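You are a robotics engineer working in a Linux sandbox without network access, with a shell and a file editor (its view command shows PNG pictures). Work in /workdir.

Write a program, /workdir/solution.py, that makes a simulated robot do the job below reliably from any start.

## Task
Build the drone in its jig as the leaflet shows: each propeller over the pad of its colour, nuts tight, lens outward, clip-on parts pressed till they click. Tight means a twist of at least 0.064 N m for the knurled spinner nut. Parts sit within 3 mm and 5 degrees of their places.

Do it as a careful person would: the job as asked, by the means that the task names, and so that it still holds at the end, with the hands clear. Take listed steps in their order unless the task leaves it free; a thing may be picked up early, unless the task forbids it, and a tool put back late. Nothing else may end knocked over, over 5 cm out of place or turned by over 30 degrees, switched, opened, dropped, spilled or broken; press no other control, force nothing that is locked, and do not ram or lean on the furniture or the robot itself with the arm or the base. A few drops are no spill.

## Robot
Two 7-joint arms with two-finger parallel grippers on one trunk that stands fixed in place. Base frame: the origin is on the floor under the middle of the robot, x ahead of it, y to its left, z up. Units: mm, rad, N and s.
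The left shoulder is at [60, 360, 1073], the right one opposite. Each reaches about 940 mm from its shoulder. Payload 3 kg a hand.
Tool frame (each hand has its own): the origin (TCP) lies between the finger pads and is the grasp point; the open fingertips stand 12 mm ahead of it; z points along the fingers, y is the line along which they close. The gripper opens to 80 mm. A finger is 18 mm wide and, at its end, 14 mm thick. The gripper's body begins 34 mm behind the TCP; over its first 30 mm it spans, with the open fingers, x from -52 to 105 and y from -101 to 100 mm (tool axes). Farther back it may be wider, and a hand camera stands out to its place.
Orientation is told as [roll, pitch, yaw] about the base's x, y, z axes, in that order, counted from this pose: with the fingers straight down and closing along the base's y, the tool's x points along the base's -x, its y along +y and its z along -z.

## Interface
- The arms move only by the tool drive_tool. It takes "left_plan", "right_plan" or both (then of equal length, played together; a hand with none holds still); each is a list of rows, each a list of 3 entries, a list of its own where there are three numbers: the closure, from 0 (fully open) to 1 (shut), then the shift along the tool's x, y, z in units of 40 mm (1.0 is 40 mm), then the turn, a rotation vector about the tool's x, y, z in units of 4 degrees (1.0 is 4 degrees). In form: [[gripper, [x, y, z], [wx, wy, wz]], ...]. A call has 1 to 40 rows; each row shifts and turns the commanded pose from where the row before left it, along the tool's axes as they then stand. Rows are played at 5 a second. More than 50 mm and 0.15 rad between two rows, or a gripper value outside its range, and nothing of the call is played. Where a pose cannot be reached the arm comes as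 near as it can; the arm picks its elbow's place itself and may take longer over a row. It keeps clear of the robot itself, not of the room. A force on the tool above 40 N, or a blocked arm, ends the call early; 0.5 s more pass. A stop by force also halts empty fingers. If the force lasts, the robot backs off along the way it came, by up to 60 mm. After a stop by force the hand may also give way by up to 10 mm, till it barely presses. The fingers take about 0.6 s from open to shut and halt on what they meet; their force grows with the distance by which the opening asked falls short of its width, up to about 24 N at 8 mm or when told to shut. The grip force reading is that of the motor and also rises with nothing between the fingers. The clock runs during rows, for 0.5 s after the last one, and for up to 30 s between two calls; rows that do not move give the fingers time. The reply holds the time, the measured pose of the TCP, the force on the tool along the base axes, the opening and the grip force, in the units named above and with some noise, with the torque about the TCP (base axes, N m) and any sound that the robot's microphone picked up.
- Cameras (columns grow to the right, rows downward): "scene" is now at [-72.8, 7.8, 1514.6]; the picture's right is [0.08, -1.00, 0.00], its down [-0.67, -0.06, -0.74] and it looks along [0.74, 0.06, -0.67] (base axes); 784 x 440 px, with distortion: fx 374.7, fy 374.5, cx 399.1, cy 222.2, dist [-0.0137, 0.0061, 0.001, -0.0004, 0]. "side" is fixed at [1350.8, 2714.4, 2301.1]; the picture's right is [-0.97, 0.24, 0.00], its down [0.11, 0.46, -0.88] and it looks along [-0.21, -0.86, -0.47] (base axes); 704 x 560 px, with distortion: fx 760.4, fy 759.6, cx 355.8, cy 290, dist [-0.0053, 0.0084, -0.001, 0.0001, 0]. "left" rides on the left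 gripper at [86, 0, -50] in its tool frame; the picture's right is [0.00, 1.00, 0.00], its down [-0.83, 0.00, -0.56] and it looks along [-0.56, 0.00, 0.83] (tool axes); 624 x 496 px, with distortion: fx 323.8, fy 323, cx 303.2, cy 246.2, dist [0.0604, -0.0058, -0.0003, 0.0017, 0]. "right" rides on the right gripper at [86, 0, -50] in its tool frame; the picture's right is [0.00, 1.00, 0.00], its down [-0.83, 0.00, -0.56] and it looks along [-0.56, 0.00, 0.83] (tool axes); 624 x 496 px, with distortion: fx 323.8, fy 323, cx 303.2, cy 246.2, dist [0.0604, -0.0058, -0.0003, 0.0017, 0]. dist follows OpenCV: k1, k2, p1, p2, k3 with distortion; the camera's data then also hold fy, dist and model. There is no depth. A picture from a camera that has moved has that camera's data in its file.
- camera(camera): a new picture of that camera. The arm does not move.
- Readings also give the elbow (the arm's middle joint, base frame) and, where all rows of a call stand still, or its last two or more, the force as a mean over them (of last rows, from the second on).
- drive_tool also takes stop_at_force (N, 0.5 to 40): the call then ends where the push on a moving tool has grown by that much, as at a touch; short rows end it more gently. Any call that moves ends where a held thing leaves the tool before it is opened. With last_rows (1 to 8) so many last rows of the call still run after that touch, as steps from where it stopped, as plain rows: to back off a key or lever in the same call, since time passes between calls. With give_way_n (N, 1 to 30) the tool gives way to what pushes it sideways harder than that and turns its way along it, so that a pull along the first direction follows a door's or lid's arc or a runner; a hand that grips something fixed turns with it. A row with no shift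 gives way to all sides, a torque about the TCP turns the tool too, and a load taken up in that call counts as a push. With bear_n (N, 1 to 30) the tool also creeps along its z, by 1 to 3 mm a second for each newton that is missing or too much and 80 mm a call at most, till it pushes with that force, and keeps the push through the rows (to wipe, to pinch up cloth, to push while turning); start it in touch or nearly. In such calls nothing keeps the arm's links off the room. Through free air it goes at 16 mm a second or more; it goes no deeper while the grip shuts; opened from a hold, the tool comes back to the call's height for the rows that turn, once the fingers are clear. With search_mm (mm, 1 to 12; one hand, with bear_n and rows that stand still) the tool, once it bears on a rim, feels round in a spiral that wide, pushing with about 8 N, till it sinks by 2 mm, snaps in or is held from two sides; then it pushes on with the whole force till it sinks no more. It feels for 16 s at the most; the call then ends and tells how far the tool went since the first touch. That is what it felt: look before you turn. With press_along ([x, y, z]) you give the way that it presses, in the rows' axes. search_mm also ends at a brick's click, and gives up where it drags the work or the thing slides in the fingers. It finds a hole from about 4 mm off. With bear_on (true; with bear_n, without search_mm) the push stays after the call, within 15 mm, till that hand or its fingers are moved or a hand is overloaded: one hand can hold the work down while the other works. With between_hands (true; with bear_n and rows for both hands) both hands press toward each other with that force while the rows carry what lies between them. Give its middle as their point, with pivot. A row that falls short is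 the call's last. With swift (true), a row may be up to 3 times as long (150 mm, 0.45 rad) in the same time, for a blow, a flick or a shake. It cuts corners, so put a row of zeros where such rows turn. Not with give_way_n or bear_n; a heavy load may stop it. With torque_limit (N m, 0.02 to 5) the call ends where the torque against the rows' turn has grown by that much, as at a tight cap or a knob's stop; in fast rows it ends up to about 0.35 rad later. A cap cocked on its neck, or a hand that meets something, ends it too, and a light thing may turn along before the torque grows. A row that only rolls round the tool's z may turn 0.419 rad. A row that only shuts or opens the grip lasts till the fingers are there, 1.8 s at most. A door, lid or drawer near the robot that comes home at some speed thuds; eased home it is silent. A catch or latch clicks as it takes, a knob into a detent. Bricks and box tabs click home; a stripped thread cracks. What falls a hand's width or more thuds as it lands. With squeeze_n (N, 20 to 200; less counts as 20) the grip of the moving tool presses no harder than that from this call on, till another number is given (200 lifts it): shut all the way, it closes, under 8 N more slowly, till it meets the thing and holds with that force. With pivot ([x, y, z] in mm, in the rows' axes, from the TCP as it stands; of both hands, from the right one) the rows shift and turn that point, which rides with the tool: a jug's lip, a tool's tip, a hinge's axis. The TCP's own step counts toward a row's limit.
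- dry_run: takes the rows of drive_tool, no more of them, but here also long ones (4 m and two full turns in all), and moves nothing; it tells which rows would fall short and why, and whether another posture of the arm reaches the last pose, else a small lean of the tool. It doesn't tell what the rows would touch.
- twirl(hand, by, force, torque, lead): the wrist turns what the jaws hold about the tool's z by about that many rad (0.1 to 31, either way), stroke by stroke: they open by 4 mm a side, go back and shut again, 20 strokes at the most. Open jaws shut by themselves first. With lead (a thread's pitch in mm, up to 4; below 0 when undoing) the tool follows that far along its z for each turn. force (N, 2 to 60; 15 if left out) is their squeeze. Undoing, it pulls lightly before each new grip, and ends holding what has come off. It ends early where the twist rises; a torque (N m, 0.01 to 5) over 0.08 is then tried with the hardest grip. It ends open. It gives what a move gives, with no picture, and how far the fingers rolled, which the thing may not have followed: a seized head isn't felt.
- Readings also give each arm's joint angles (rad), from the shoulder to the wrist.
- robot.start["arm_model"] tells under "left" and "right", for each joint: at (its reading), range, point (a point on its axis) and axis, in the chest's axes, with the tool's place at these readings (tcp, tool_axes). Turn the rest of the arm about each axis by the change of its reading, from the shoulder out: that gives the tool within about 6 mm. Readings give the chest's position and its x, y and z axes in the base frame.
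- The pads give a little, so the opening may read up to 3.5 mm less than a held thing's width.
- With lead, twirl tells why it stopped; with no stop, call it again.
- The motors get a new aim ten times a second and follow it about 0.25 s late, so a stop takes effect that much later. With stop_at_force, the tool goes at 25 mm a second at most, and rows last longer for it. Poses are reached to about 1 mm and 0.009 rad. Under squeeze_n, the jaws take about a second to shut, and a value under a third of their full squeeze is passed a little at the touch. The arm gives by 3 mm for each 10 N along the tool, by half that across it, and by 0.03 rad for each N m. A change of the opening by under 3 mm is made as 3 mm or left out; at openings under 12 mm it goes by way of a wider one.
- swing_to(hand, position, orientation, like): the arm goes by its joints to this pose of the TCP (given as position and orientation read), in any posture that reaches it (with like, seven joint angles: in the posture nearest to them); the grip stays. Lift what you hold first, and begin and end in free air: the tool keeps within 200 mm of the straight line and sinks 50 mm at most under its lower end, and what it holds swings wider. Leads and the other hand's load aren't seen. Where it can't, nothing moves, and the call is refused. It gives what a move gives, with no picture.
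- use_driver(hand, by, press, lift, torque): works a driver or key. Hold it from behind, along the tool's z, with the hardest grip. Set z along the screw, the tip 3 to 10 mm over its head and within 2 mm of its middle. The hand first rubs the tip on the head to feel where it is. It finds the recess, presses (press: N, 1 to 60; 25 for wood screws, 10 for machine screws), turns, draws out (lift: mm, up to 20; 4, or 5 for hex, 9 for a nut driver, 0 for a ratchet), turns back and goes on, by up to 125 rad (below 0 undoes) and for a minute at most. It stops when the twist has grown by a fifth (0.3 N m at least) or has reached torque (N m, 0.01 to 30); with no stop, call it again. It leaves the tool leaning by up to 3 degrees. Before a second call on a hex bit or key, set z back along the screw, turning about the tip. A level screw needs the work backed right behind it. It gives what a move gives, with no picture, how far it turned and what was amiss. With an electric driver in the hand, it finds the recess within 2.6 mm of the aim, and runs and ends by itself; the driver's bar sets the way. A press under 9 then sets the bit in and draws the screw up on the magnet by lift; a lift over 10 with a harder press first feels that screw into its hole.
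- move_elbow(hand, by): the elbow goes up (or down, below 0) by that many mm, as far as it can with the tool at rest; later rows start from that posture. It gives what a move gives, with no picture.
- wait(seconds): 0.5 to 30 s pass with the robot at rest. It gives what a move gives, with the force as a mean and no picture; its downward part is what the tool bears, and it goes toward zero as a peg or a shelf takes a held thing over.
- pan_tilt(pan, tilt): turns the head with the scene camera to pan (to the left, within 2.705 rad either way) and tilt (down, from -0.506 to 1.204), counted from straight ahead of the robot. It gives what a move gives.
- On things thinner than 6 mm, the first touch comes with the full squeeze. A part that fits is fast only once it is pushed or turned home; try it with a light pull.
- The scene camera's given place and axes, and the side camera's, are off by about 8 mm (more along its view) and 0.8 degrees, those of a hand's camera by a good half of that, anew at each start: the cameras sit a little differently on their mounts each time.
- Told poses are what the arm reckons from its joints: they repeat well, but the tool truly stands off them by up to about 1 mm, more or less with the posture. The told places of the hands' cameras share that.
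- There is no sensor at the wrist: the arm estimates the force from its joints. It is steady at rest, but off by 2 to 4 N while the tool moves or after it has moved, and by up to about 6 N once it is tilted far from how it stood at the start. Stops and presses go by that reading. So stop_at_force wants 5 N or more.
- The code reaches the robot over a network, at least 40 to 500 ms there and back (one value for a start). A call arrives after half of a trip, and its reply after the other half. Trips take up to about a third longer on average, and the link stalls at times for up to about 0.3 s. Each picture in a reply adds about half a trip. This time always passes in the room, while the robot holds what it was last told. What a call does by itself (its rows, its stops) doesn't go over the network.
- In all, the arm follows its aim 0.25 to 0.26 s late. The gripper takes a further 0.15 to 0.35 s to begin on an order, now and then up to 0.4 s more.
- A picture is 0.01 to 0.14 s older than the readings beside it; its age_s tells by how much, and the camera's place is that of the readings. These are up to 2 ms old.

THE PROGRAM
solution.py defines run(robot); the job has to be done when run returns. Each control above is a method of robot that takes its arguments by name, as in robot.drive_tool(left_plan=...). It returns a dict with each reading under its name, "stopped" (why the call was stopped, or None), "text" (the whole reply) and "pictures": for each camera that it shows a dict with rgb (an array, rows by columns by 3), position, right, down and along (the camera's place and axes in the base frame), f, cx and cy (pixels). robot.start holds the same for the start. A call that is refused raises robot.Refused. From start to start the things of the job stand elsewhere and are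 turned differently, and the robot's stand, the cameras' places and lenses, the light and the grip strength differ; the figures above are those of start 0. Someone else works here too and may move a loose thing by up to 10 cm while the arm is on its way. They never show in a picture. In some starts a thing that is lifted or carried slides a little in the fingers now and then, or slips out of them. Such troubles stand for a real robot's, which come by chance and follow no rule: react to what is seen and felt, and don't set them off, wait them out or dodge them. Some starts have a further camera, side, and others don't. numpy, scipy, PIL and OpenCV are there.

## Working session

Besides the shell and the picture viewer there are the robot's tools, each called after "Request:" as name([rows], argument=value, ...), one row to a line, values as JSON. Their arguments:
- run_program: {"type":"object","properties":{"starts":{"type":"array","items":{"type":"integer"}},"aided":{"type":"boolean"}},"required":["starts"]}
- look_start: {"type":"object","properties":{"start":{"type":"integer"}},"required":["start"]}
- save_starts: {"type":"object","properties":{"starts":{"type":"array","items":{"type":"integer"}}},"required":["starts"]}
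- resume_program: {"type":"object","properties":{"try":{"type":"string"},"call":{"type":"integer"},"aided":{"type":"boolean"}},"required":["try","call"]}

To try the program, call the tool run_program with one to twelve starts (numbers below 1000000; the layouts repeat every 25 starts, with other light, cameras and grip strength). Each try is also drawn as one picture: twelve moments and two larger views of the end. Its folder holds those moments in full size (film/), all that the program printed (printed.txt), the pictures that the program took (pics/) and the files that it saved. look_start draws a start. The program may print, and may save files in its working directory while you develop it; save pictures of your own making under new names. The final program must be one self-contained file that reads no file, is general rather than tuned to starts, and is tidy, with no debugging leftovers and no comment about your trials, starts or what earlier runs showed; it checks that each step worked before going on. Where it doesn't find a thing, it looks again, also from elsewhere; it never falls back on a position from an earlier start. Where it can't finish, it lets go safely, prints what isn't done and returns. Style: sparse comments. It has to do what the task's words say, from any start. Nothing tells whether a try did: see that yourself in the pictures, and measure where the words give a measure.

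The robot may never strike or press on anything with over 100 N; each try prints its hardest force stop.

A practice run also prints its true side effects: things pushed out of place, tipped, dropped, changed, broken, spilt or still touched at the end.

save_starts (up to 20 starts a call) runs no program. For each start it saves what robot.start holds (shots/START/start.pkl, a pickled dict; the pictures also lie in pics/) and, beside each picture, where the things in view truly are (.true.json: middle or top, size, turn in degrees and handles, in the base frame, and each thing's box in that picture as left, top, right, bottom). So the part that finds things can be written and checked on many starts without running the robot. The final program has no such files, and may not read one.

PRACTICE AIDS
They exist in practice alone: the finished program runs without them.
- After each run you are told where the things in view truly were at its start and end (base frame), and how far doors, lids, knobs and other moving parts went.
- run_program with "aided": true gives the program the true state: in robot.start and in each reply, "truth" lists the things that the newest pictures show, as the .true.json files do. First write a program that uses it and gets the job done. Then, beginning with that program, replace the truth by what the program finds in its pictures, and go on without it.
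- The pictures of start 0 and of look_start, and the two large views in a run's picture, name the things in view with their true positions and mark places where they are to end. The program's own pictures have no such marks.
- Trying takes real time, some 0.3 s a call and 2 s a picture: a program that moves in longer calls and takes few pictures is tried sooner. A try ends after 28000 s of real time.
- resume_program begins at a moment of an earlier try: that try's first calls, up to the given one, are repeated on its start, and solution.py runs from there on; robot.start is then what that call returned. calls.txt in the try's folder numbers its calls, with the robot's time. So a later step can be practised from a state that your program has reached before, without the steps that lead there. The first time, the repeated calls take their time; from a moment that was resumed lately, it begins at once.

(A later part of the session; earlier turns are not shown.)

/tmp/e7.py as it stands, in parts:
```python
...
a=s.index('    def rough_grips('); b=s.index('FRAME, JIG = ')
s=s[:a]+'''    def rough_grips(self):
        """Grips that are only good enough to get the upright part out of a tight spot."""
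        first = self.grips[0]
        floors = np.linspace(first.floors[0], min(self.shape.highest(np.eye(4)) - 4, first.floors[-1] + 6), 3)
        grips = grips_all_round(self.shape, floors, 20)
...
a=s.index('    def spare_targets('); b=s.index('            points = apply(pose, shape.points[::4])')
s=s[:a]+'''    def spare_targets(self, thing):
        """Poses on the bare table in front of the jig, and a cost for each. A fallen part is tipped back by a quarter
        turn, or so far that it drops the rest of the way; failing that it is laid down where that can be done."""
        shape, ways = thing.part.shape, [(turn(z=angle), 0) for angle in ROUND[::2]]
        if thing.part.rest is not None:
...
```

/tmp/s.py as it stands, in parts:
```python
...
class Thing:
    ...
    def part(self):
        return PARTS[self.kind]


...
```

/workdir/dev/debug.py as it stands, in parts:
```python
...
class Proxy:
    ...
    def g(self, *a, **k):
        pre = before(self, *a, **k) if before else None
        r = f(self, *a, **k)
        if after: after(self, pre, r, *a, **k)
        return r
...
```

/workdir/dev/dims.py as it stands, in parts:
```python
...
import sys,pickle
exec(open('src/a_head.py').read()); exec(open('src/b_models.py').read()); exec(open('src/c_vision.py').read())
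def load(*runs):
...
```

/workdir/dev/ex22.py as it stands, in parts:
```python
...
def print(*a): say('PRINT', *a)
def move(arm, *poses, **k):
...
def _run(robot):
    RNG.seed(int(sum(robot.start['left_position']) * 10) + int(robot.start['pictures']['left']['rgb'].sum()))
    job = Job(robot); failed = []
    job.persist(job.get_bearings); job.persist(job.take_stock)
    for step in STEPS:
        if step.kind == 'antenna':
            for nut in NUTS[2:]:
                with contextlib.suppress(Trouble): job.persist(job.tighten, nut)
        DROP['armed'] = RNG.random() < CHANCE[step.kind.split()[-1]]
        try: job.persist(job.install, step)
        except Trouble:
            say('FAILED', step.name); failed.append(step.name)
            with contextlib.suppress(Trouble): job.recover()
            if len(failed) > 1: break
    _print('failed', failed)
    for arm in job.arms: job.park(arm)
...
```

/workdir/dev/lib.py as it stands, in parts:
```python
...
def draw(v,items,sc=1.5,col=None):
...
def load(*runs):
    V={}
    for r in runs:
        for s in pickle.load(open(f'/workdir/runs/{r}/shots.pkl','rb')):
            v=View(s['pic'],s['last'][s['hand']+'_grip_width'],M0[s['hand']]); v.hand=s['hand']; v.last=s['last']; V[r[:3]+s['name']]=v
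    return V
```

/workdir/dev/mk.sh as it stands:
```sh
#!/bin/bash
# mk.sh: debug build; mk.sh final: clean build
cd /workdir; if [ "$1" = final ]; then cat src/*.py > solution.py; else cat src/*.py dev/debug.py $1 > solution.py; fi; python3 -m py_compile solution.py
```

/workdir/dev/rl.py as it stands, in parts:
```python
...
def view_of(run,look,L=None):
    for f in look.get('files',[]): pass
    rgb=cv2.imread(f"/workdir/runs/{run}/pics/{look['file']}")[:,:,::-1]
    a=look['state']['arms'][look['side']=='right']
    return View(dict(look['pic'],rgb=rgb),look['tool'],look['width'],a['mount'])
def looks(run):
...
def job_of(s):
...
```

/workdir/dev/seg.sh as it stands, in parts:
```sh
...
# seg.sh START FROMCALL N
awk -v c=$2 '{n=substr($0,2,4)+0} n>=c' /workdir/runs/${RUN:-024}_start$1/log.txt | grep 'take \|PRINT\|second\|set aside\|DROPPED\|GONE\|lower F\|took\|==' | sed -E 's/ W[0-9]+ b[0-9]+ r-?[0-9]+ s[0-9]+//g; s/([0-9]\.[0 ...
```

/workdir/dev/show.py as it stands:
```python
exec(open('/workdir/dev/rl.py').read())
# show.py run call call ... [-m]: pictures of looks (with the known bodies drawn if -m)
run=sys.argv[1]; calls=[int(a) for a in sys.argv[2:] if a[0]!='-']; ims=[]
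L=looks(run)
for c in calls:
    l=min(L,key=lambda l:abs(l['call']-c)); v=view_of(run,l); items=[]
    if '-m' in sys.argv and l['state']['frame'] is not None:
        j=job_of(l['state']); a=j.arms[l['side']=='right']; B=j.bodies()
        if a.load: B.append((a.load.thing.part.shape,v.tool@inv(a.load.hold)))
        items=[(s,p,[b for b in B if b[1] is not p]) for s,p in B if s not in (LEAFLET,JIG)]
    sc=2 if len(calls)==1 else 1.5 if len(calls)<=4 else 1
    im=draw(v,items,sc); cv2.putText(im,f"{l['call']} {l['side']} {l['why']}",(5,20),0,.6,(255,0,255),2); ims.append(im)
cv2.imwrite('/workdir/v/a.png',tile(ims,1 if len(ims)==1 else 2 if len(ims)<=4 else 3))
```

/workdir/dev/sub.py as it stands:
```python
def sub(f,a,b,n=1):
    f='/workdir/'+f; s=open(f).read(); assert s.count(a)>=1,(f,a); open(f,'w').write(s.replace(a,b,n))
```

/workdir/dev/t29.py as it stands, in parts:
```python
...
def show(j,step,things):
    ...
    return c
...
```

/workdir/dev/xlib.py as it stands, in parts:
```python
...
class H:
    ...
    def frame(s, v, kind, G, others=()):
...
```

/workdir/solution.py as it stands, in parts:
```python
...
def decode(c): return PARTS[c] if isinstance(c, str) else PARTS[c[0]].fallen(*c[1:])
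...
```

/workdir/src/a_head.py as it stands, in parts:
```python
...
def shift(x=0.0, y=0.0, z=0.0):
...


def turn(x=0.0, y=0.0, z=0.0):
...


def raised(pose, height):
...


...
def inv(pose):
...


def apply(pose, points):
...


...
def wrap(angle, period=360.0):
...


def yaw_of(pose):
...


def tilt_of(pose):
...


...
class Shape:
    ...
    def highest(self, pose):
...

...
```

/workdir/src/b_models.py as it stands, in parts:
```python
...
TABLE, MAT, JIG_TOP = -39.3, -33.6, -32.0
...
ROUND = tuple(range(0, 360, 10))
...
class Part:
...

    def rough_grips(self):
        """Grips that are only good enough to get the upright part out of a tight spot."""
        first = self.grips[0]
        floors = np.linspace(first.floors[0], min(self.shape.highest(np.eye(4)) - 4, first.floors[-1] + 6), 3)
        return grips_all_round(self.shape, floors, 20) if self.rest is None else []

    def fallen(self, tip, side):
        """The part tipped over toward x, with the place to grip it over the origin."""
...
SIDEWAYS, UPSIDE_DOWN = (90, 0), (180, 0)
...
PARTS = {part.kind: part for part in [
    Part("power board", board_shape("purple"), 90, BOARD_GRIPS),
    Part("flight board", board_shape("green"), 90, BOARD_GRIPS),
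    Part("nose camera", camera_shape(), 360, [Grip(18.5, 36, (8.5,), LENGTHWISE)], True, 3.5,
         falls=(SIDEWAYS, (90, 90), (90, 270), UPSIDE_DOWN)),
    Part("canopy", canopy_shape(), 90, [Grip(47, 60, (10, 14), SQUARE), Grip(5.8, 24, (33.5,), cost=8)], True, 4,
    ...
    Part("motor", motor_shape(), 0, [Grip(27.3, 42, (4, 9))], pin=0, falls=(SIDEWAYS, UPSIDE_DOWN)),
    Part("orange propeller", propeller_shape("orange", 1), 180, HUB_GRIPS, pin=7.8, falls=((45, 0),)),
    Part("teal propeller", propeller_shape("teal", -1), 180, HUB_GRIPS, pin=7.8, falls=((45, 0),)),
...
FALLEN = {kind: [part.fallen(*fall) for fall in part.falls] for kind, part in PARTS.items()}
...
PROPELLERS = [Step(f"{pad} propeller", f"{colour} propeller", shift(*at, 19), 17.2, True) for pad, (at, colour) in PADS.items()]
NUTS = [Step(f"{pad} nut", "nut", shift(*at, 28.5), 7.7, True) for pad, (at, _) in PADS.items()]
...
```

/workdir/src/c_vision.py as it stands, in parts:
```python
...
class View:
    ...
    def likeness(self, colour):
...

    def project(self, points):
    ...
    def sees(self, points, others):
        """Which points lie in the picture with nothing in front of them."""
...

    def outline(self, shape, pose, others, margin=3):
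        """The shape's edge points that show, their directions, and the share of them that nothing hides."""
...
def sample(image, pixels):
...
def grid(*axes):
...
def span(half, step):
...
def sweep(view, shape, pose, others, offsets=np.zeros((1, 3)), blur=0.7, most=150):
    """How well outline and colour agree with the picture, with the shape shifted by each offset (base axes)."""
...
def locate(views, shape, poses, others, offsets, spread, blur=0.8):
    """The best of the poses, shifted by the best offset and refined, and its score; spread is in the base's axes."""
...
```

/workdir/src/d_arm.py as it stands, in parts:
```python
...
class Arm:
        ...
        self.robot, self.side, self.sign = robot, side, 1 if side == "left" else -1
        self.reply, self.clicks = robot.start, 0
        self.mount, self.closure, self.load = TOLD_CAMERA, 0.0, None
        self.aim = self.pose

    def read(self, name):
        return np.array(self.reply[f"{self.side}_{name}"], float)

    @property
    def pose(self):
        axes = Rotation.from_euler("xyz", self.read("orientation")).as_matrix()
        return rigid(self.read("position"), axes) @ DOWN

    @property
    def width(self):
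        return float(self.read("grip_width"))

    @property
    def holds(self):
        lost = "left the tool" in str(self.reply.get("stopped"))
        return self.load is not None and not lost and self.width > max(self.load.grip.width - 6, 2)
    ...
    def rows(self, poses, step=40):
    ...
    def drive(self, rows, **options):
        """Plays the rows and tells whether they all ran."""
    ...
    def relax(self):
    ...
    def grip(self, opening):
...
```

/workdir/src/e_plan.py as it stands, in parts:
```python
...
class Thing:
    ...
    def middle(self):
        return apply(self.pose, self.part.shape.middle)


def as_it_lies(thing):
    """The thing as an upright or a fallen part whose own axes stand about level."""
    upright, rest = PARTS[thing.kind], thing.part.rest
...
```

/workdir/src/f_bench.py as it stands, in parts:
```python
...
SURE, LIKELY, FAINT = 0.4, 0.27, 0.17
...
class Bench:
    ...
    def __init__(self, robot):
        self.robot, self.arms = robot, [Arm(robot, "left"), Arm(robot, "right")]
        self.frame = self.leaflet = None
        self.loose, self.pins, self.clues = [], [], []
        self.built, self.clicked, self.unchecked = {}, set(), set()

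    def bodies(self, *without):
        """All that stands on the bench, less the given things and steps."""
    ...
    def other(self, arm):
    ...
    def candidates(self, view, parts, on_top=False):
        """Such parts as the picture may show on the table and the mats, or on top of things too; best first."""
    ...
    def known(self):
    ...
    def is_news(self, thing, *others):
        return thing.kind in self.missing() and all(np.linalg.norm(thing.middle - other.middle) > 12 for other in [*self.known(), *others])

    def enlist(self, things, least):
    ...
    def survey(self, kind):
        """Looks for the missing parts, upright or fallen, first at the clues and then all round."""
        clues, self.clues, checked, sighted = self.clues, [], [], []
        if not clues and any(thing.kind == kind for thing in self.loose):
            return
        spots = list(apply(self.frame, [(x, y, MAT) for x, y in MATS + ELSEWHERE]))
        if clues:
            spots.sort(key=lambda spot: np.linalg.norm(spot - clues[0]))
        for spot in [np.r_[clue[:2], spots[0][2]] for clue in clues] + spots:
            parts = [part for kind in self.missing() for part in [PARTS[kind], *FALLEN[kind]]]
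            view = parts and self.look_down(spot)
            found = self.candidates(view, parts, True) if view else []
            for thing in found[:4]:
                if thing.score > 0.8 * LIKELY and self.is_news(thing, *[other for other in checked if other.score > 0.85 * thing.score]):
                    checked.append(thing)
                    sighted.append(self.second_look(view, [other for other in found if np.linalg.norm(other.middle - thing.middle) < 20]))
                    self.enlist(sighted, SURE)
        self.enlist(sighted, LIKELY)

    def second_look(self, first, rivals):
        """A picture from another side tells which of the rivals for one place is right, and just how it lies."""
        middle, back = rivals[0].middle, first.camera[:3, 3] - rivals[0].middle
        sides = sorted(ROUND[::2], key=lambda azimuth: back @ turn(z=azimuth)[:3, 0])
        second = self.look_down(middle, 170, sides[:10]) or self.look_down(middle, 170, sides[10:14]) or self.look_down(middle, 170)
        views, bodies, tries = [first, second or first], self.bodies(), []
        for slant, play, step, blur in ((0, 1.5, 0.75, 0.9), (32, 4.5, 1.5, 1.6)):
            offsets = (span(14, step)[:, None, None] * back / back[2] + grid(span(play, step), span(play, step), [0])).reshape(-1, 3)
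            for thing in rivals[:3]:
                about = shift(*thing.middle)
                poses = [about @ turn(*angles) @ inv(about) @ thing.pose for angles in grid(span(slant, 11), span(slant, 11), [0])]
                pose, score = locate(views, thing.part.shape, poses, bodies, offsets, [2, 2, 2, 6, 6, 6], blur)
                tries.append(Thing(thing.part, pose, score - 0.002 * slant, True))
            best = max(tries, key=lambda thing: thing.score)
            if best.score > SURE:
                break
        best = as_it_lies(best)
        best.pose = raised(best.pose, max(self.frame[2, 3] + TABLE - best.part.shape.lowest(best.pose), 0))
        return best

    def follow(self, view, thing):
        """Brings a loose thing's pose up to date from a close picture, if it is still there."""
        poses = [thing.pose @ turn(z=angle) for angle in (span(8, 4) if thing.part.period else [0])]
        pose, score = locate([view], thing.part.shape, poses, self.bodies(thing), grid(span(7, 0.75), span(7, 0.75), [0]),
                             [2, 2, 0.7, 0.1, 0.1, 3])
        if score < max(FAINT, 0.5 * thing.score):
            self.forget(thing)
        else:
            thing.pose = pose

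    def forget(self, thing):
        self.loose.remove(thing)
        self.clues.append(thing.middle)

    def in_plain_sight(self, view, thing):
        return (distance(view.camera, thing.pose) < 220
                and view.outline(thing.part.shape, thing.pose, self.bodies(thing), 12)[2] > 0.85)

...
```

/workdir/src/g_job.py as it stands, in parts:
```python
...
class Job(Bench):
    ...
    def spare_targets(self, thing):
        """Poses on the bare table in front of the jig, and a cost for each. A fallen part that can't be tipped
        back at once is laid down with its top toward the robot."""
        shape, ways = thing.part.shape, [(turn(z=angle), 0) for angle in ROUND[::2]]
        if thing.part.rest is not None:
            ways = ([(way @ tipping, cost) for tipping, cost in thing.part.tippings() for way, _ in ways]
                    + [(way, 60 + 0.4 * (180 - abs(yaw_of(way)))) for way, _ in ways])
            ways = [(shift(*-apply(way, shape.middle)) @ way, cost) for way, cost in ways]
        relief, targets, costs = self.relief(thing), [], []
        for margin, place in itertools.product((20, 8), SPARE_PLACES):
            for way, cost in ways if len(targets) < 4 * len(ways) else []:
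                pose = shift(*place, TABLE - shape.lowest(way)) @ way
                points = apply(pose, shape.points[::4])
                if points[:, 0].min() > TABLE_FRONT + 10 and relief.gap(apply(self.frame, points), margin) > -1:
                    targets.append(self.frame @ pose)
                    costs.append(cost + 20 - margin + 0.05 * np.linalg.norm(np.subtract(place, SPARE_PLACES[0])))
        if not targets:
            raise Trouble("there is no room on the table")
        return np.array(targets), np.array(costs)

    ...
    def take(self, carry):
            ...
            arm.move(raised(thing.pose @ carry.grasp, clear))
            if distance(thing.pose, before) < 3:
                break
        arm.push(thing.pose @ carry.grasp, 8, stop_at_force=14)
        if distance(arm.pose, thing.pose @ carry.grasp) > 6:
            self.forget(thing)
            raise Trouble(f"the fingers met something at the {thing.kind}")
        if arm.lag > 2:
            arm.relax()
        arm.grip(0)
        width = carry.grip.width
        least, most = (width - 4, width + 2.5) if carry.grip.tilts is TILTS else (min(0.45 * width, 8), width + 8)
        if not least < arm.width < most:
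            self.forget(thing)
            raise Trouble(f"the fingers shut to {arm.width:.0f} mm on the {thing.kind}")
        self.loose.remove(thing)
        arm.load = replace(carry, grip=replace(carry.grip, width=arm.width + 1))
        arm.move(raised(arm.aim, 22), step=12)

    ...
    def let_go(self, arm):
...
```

View /workdir/v/a.png

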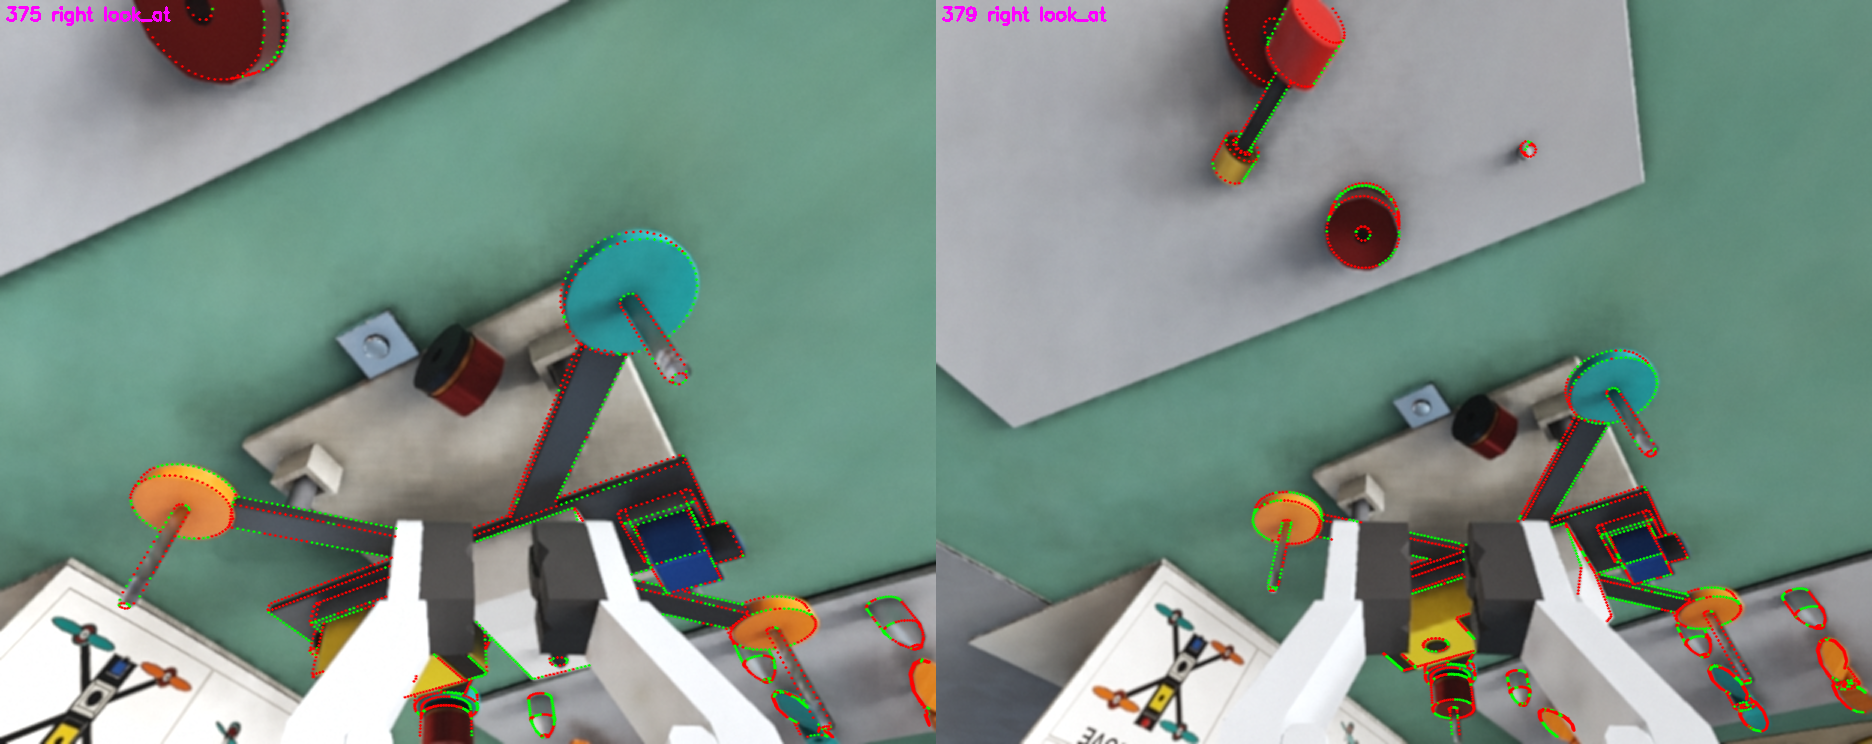

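```bash
cd /workdir && awk '{n=substr($0,2,4)+0} n>=400 && n<=480' runs/024_start59/log.txt | grep 'second\|take\|took\|PRINT\|set as\|follow motor\|lower\|!' | cut -c1-190 | head -16; python3 - <<'E'
exec(open('/workdir/dev/rl.py').read())
print([(l['call'],l['why']) for l in looks('024_start59') if 399<l['call']<450])
E
```

```text
[ 402    758]   follow motor [ 743.48 -137.73  747.83] [ 0.19  0.28  0.02  0.    0.   -0.38] 0.45 
[ 406    764]   took w 26.9 grip 37.2
[ 411    773]   lower True off [-0.12  0.04  0.7 ] F [0.9 2.  0.1]
[ 415    776]   follow motor [610.52  62.6  742.42] [-0.17 -0.31 -0.26  0.   -0.    0.34] 0.45 
[ 415    776]   set aside az180 t0 W612 b42 r37 s0
[ 415    776]  take ('motor', 90, 0) right cost 100.4 w27.300000000000004 [744.2  -22.91 747.13] az-70 t30 W684 b59 r-111 s36 -> az20 t30 W639 b76 r-171 s6
[ 418    784]   follow motor [744.2  -22.91 747.13] [-0.27  0.73  0.22  0.    0.    1.22] 0.19 GONE
[ 418    784] PRINT the motor is not where it was.
[ 423    794]   second ('motor', 90, 0) 0.34 [-26.22 -85.09 -34.33] yaw 110 tilt 0.0
[ 443    848]   second ('motor', 180, 0) 0.14 [-25.28 -86.75 -39.3 ] yaw -75 tilt 0.0
[ 464    891]  take ('motor', 90, 0) right cost 100.4 w27.300000000000004 [744.39 -22.34 747.39] az-70 t30 W685 b59 r-111 s36 -> az20 t30 W639 b76 r-171 s6
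[ 468    900]   follow motor [744.39 -22.34 747.39] [-1.3  -0.11  0.42 -0.   -0.    7.68] 0.14 GONE
[ 468    900] PRINT the motor is not where it was.
[ 473    910]   second ('motor', 90, 0) 0.34 [-26.43 -85.31 -34.62] yaw 110 tilt 0.0
[(402, 'take'), (408, 'set_aside'), (415, 'set_aside'), (418, 'take'), (421, 'look_at'), (423, 'look_at'), (425, 'look_at'), (427, 'look_at'), (429, 'look_at'), (432, 'look_at'), (435, 'look_at'), (437, 'look_at'), (440, 'look_at'), (443, 'look_at'), (446, 'look_at'), (449, 'look_at')]
```

```bash
cd /workdir && python3 - <<'E'
exec(open('/workdir/dev/rl.py').read())
run='024_start59'; L=looks(run); ims=[]
for c in (418,):
    l=[l for l in L if l['call']==c][0]; v=view_of(run,l); j=job_of(l['state']); th=[t for t in j.loose if t.stray and t.kind=='motor'][0]
    pose,score=locate([v],th.part.shape,[th.pose],j.bodies(th),grid(span(7,.75),span(7,.75),[0]),[2,2,.7,.1,.1,3])
    p=v.project(th.middle)*2
    for items in ([],[(th.part.shape,pose,j.bodies(th))]):
        im=draw(v,items,2); ims.append(cv2.getRectSubPix(im,(500,400),tuple(p.tolist())))
    s=apply(pose,th.part.shape.key_spots); s=s[v.sees(s,[*j.bodies(th),(th.part.shape,pose)])]
    print(score,sweep(v,th.part.shape,pose,j.bodies(th)),sample(v.likeness('red'),v.project(s)).mean(),sample(v.smooth,v.project(s))[::3].round())
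cv2.imwrite('v/a.png',np.hstack(ims))
E
```

```text
0.19293457226141358 [0.23] 0.18030623 [[36. 28. 26.]
 [45. 27. 27.]
 [55. 35. 33.]
 [92. 83. 77.]]
```

View /workdir/v/a.png

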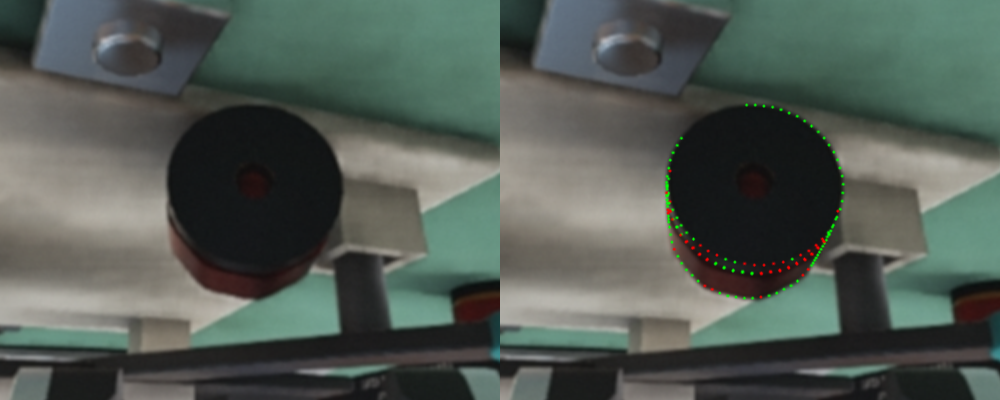

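```bash
cd /workdir && python3 - <<'E'
exec(open('dev/sub.py').read())
F='src/f_bench.py'
sub(F,"self.loose, self.pins, self.clues = [], [], []","self.loose, self.pins, self.clues, self.doubtful = [], [], [], []")
sub(F,'''                if thing.score > 0.8 * LIKELY and self.is_news(thing, *[other for other in checked if other.score > 0.85 * thing.score]):
                    checked.append(thing)
                    sighted.append(self.second_look(view, [other for other in found if np.linalg.norm(other.middle - thing.middle) < 20]))
                    self.enlist(sighted, SURE)
        self.enlist(sighted, LIKELY)
''','''                if self.is_news(thing, *[other for other in checked if other.score > 0.85 * thing.score]):
                    checked.append(thing)
                    sighted.append(self.second_look(view, [other for other in found if thing.is_near(other, 20)]))
                    self.enlist(sighted, SURE)
            self.enlist(sighted, LIKELY)
        self.enlist(sighted, FAINT)
''')
sub(F,'''                tries.append(Thing(thing.part, pose, score - 0.002 * slant, True))
''','''                shown = np.mean([view.outline(thing.part.shape, pose, bodies)[2] for view in views])
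                tries.append(Thing(thing.part, pose, score * shown ** 2 - 0.002 * slant, True))
''')
sub(F,'''        best = as_it_lies(best)
''','''        best = as_it_lies(best)
        if best.kind == "canopy" and best.part.rest is not None or any(best.is_near(other, 12) for other in self.doubtful):
            best.score *= 0.7
''')
sub(F,"all(np.linalg.norm(thing.middle - other.middle) > 12 for other in [*self.known(), *others])","not any(thing.is_near(other, 12) for other in [*self.known(), *others])")
sub(F,"if score < max(FAINT, 0.5 * thing.score):","if score < (FAINT / 2 if thing.stray else max(FAINT, thing.score / 2)):")
sub(F,'''        self.clues.append(thing.middle)

    def in_plain''','''        self.clues.append(thing.middle)
        if thing.stray:
            self.doubtful.append(thing)

    def in_plain''')
sub('src/e_plan.py','''        return apply(self.pose, self.part.shape.middle)
''','''        return apply(self.pose, self.part.shape.middle)

    def is_near(self, other, gap):
        return np.linalg.norm(self.middle - other.middle) < gap
''')
B='src/b_models.py'
sub(B,"pin=7.8, falls=((45, 0),)","pin=7.8, falls=((45, 0), SIDEWAYS)",2)
E
grep -n "def set_aside" -A 20 src/g_job.py | head -5; python3 - <<'E'
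exec(open('/workdir/dev/lib.py').read())
for tip in (20,45,68,90):
    p=PARTS['teal propeller'].fallen(tip,0); print(tip,p.shape.highest(np.eye(4)).round(1),[(g.sides[0],g.backs[0],round(g.width),round(g.opening),g.cost) for g in p.grips][:8],p.grips[0].floors)
E
```

```text
139:    def set_aside(self, arm):
140-        load = arm.load
141-        targets, costs = self.spare_targets(load.thing)
142-        fingers = finger_points(load.grip.width, load.grip.opening)
143-        target = targets[(np.minimum(effort(arm, self.relief(), targets @ load.hold, fingers), 1e3) + costs).argmin()]
20 13.7 [(np.float64(45.0), 0, 37, 60, np.int64(25)), (np.float64(67.5), 0, 18, 39, np.int64(25)), (np.float64(90.0), 0, 16, 29, np.int64(25)), (np.float64(90.0), 20, 14, 26, np.int64(25)), (np.float64(90.0), 40, 15, 27, np.int64(25)), (np.float64(112.5), 0, 18, 38, np.int64(25)), (np.float64(135.0), 0, 38, 59, np.int64(25)), (np.float64(225.0), 0, 37, 60, np.int64(25))] [1.5 1.9 6.9]
45 16.8 [(np.float64(67.5), 0, 18, 39, np.int64(25)), (np.float64(90.0), 0, 16, 30, np.int64(25)), (np.float64(90.0), 20, 7, 21, np.int64(25)), (np.float64(90.0), 40, 9, 22, np.int64(25)), (np.float64(112.5), 0, 19, 37, np.int64(25)), (np.float64(135.0), 0, 32, 56, np.int64(25)), (np.float64(247.5), 0, 18, 39, np.int64(25)), (np.float64(270.0), 0, 16, 30, np.int64(25))] [1.5 3.4 8.4]
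68 18.2 [(np.float64(67.5), 0, 16, 37, np.int64(25)), (np.float64(90.0), 0, 14, 28, np.int64(25)), (np.float64(90.0), 20, 2, 16, np.int64(25)), (np.float64(90.0), 40, 3, 16, np.int64(25)), (np.float64(112.5), 0, 17, 32, np.int64(25)), (np.float64(135.0), 0, 27, 51, np.int64(25)), (np.float64(247.5), 0, 16, 37, np.int64(25)), (np.float64(270.0), 0, 14, 28, np.int64(25))] [1.5 4.1 9.1]
90 17.2 [(np.float64(45.0), 0, 28, 47, np.int64(25)), (np.float64(67.5), 0, 14, 31, np.int64(25)), (np.float64(90.0), 0, 10, 24, np.int64(25)), (np.float64(90.0), 20, 7, 21, np.int64(25)), (np.float64(90.0), 40, 5, 18, np.int64(25)), (np.float64(112.5), 0, 14, 31, np.int64(25)), (np.float64(135.0), 0, 26, 41, np.int64(25)), (np.float64(157.5), 0, 32, 59, np.int64(25))] [1.5 3.6 8.6]
```

```bash
cd /workdir && python3 - <<'E'
exec(open('dev/sub.py').read())
B='src/b_models.py'; G='src/g_job.py'
sub(B,'''    def rough_grips(self):''','''    @property
    def on_edge(self):
        return "propeller" in self.kind and self.rest is not None and tilt_of(self.rest) > 55

    def rough_grips(self):''')
sub(G,'''        """Poses on the bare table in front of the jig, and a cost for each. A fallen part that can't be tipped
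        back at once is laid down with its top toward the robot."""
        shape, ways = thing.part.shape, [(turn(z=angle), 0) for angle in ROUND[::2]]
        if thing.part.rest is not None:
            ways = ([(way @ tipping, cost) for tipping, cost in thing.part.tippings() for way, _ in ways]
                    + [(way, 60 + 0.4 * (180 - abs(yaw_of(way)))) for way, _ in ways])
''','''        """Poses on the bare table in front of the jig, and a cost for each. A fallen part that can't be tipped
        back at once is laid down facing the way that suits the next move."""
        shape, ways = thing.part.shape, [(turn(z=angle), 0) for angle in ROUND[::2]]
        if thing.part.rest is not None:
            tippings, facing = ([], 0) if thing.part.on_edge else (thing.part.tippings(), 180)
            ways = ([(way @ tipping, cost) for tipping, cost in tippings for way, _ in ways]
                    + [(way, 60 + 0.4 * abs(wrap(yaw_of(way) - facing))) for way, _ in ways])
''')
sub(G,'''        arm.relax()
        self.let_go(arm)
        if load.thing.part.rest is None:''','''        arm.relax()
        if load.thing.part.on_edge:
            # one open finger nudges it over onto its hub
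            arm.grip(load.grip.opening)
            over = raised(arm.aim, self.frame[2, 3] + TABLE + 11.5 - apply(arm.aim, fingers)[:, 2].min())
            arm.drive(arm.rows([over, shift(*-(arm.width / 2 + 7) * target[:3, 0]) @ over], 4), stop_at_force=12)
        self.let_go(arm)
        if load.thing.part.rest is None:''')
E
cat > dev/t30.py <<'E'
exec(open('/workdir/dev/t29.py').read().split("if __name__")[0])
for run,c1,c2,step in (('024_start55',415,614,PROPELLERS[2]),('024_start73',516,518,NUTS[3]),('024_start55',713,715,NUTS[3]),('024_start59',951,953,PROPELLERS[2])):
    L=looks(run); near=lambda c:min(L,key=lambda l:abs(l['call']-c)); l=near(c1); j=job_of(l['state']); v=view_of(run,l)
    t=time.time(); found=j.candidates(v,[p for p in [PARTS[step.kind],*FALLEN[step.kind]]],True); print(run,l['call'],[(f.part.rest is not None and round(tilt_of(f.part.rest)),round(f.score,2),f.middle.round()) for f in found[:4]],round(time.time()-t))
    if not found: continue
    second=view_of(run,near(c2)); j.look_down=lambda *a:second
    th=j.second_look(v,[f for f in found if f.is_near(found[0],20)]); print(round(th.score,2),(inv(j.frame)@th.pose)[:3,3],yaw_of(th.pose),th.part.rest is not None and tilt_of(th.part.rest))
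    j.loose.append(th); show(j,step,[th])
E
OMP_NUM_THREADS=1 python3 dev/t30.py
```

```text
024_start55 415 [(90, np.float64(0.47), array([705., 202., 757.])), (90, np.float64(0.28), array([702., 222., 757.])), (45, np.float64(0.17), array([708., 169., 756.]))] 9
0.45 [-65.67 140.32 -38.11] -169.4660348065716 89.99999999999999
   teal propeller left cost 103 w14 back (0,) az-102 t30+ -> az68 t30+ ends tip 90 yaw 0 [-199.    0.] False 3s
024_start73 516 [(90, np.float64(0.31), array([648.,  96., 757.])), (90, np.float64(0.27), array([772., 159., 757.])), (False, np.float64(0.23), array([705., 144., 759.])), (False, np.float64(0.2), array([774., 165., 759.]))] 5
0.32 [-125.42   31.84  -39.06] 59.28523290608259 89.99999999999999
   nut left cost 105 w22 back (0,) az14 t30+ -> az135 t30+ ends tip 90 yaw 180 [-200.    0.] False 1s
024_start55 713 [(90, np.float64(0.25), array([723.,  26., 789.])), (False, np.float64(0.21), array([769., 176., 758.])), (False, np.float64(0.21), array([722.,  52., 792.])), (False, np.float64(0.18), array([700.,  93., 758.]))] 4
0.02 [-45.91 -44.67  -4.42] 90.07795788574377 89.99999999999999
   nut left cost 73 w16 back (0,) az90 t0- -> az-180 t0- ends tip 90 yaw -180 [-160.    0.] False 1s
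024_start59 951 [(90, np.float64(0.48), array([558., 147., 756.]))] 4
0.44 [-208.49   86.46  -39.3 ] 69.01740017853601 89.99999999999999
   teal propeller left cost 99 w10 back (0,) az159 t10+ -> az90 t10+ ends tip 90 yaw 0 [-204.  -40.] False 5s
```

```bash
cd /workdir; grep -ln "b64encode" dev/*.py; cat $(grep -ln "b64encode" dev/*.py | head -1); sed -n '413,417p' runs/024_start55/calls.txt | cut -c1-150; ls runs | tail -3
```

```text
413 731.9 s drive_tool
414 734.6 s drive_tool
415 734.7 s camera
416 743.9 s drive_tool
417 744.0 s camera
024_start67
024_start70
024_start73
```

```bash
cd /workdir && cat > dev/res.py <<'E'
# res.py RUN CALL "install x" "STOP step": builds a debug solution that resumes with the state logged at that look
import sys,pickle,zlib,base64,os
L=pickle.load(open(f'/workdir/runs/{sys.argv[1]}/log.pkl','rb')); c=int(sys.argv[2])
l=[l for l in L['looks'] if l['call']==c][0]
blob=base64.b64encode(zlib.compress(pickle.dumps(dict(state=l['state'],step=sys.argv[3],call=c)))).decode()
open('/workdir/dev/ex_res.py','w').write(f'\nRESUME={blob!r}\nSTOP_AFTER={sys.argv[4]!r}\n')
os.system('/workdir/dev/mk.sh dev/ex_res.py')
E
python3 dev/res.py 024_start55 415 "install near right propeller" "install near left propeller"; ls -la solution.py
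```

```text
-rw-r--r-- 1 agent agent 102438 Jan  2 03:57 solution.py
```

Request:
resume_program(try="024_start55", call=415)

```text
start 55: the program ran to its end; ended at 815 s after 44 calls; force stops 0; side effects: none; picture: runs/025_start55/film.png
truly, at the start (base frame, mm): motor middle [651.0, -131.0, 757.0], turned -96.0 degrees; propeller middle [637.0, 399.0, 760.0], turned -102.0 degrees; motor middle [644.0, -196.0, 757.0], turned -96.0 degrees; propeller middle [706.0, 384.0, 760.0], turned -102.0 degrees; motor middle [715.0, -138.0, 757.0], turned -96.0 degrees; propeller middle [774.0, 369.0, 760.0], turned -102.0 degrees; motor middle [708.0, -203.0, 757.0], turned -96.0 degrees; propeller middle [842.0, 354.0, 760.0], turned -102.0 degrees; power board middle [790.0, -146.0, 752.0], turned -96.0 degrees; flight board middle [782.0, -221.0, 752.0], turned -96.0 degrees; knurled spinner nut middle [615.0, 300.0, 758.0], turned -102.0 degrees; knurled spinner nut middle [684.0, 285.0, 758.0], turned -102.0 degrees; knurled spinner nut middle [752.0, 270.0, 758.0], turned -102.0 degrees; knurled spinner nut middle [820.0, 255.0, 758.0], turned -102.0 degrees; nose camera middle [636.0, -265.0, 758.0], turned -96.0 degrees; canopy middle [874.0, -159.0, 767.0], turned -96.0 degrees
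truly, at the end (base frame, mm): motor middle [855.0, 158.0, 791.0], turned -66.0 degrees; propeller middle [685.0, -32.0, 805.0], turned -90.0 degrees; motor middle [685.0, 158.0, 791.0], turned -67.0 degrees; propeller middle [855.0, 157.0, 805.0], turned -170.0 degrees; motor middle [685.0, -33.0, 791.0], turned 67.0 degrees; knurled spinner nut middle [615.0, 300.0, 758.0], turned -102.0 degrees; knurled spinner nut middle [683.0, 285.0, 758.0], turned -102.0 degrees; knurled spinner nut middle [752.0, 270.0, 758.0], turned -102.0 degrees; knurled spinner nut middle [820.0, 255.0, 758.0], turned -102.0 degrees; nose camera middle [699.0, 63.0, 793.0], turned -90.0 degrees; canopy middle [754.0, 63.0, 802.0], turned -90.0 degrees; flight battery middle [820.0, 63.0, 796.0], turned -90.0 degrees; position puck middle [715.0, -276.0, 754.0], turned -96.0 degrees; tail aerial middle [755.0, -181.0, 755.0], turned 69.0 degrees; drone frame middle [772.0, 63.0, 783.0], turned -90.0 degrees; motor holder middle [763.0, -211.0, 750.0], turned -96.0 degrees
```

```bash
cd /workdir && grep 'take \|PRINT\|second\|set aside\|GONE\|lower\|took\|==\|gauge\|!' runs/025_start55/log.txt | sed -E 's/ W[0-9]+ b[0-9]+ r-?[0-9]+ s[0-9]+//g' | tr -s ' ' | cut -c1-170 | head -30
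```

```text
[ 415 0] == install near right propeller real 0 cpu 1
[ 419 743] second ('teal propeller', 90, 0) 0.46 [-64.33 140.71 -37.91] yaw 11 tilt 0.0
[ 419 743] take ('teal propeller', 90, 0) left cost 100.9 w9.550000000000004 [705.39 202.59 743.79] az101 t0 -> az90 t0
[ 426 758] took w 8.7 grip 41.3
[ 431 765] lower True off [0.12 0.07 1.12] F [1.3 0.8 5.1]
[ 436 771] set aside az90 t1
[ 443 795] second teal propeller 0.64 [-211.52 0.98 -39.3 ] yaw -5 tilt 0.0
[ 443 795] take teal propeller left cost 9.9 w14 [558.68 62.36 742.4 ] az85 t0 -> az90 t0
[ 450 804] took w 13.0 grip 40.6
[ 456 812] lower True off [-0.38 -0.08 -0.15] F [ 1.4 -1. 2.6]
[ 459 814] gauge near right propeller [-0.23 -0.71 -0.83 0. 0. -0.04] 0.65
```

```bash
cd /workdir && python3 - <<'E'
import glob,re,numpy as np,collections
d=collections.defaultdict(list)
for f in glob.glob('runs/02[23]_start*/log.txt'):
    seen=set()
    for m in re.finditer(r'gauge (\w+ \w+ (?:propeller|motor)) \[(.*?)\]',open(f).read()):
        if m[1] not in seen: seen.add(m[1]); d[m[1]].append(float(m[2].split()[2]))
for k,v in sorted(d.items()): print(k,len(v),np.round(np.percentile(v,[0,25,50,75,100]),2))
E
python3 dev/show.py 025_start55 417 419 459 2>&1 | tail -2
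```

```text
far left motor 18 [-1.19 -0.99 -0.38  0.37  0.72]
far left propeller 18 [-1.01 -0.55 -0.42 -0.28  0.1 ]
far right motor 18 [-1.6  -0.5  -0.04  0.54  1.8 ]
far right propeller 18 [-1.   -0.84 -0.5  -0.38  0.42]
near left motor 18 [-0.88 -0.76 -0.63  0.08  0.76]
near left propeller 18 [-1.25 -0.91 -0.64 -0.31  0.19]
near right motor 18 [-1.05 -0.61 -0.06  0.44  0.88]
near right propeller 18 [-1.01 -0.6  -0.32 -0.1   0.13]
```

View /workdir/v/a.png

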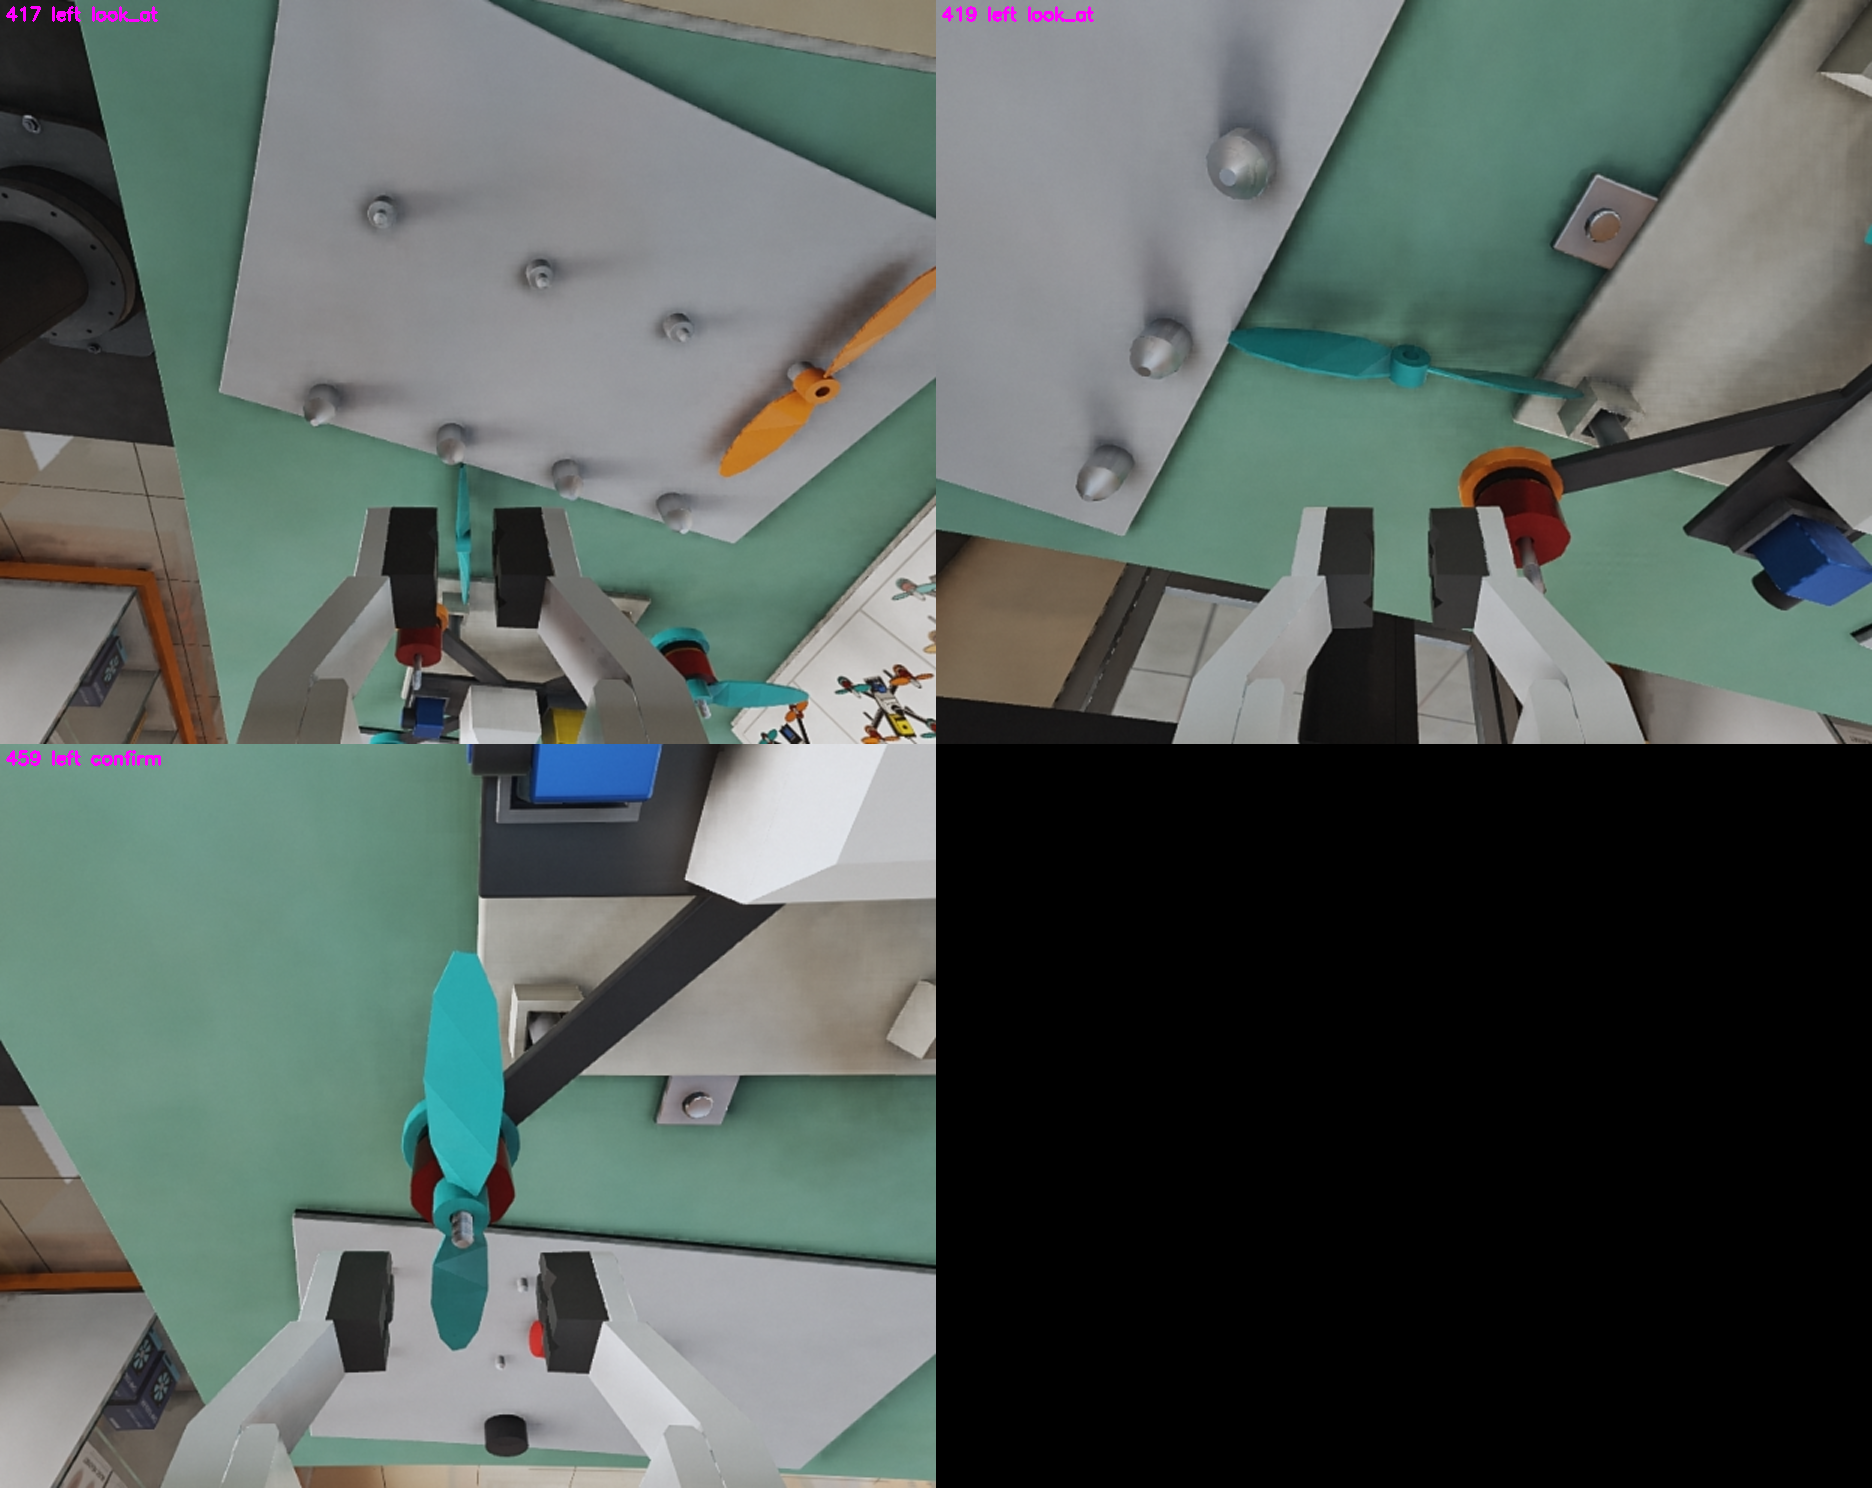

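```bash
cd /workdir && sed -e "s/^CHANCE = .*/CHANCE = dict(board=0, camera=1, canopy=0, battery=.3, motor=.15, propeller=.3, nut=.55, antenna=0, puck=0)/" -e "s/^    for step in STEPS:/    for step in STEPS[:-2]:/" dev/ex22.py > dev/ex25.py && dev/mk.sh dev/ex25.py && tail -3 solution.py
```

```text
    for arm in job.arms: job.park(arm)
ATTEMPTS = 5
CHANCE = dict(board=0, camera=1, canopy=0, battery=.3, motor=.15, propeller=.3, nut=.55, antenna=0, puck=0)
```

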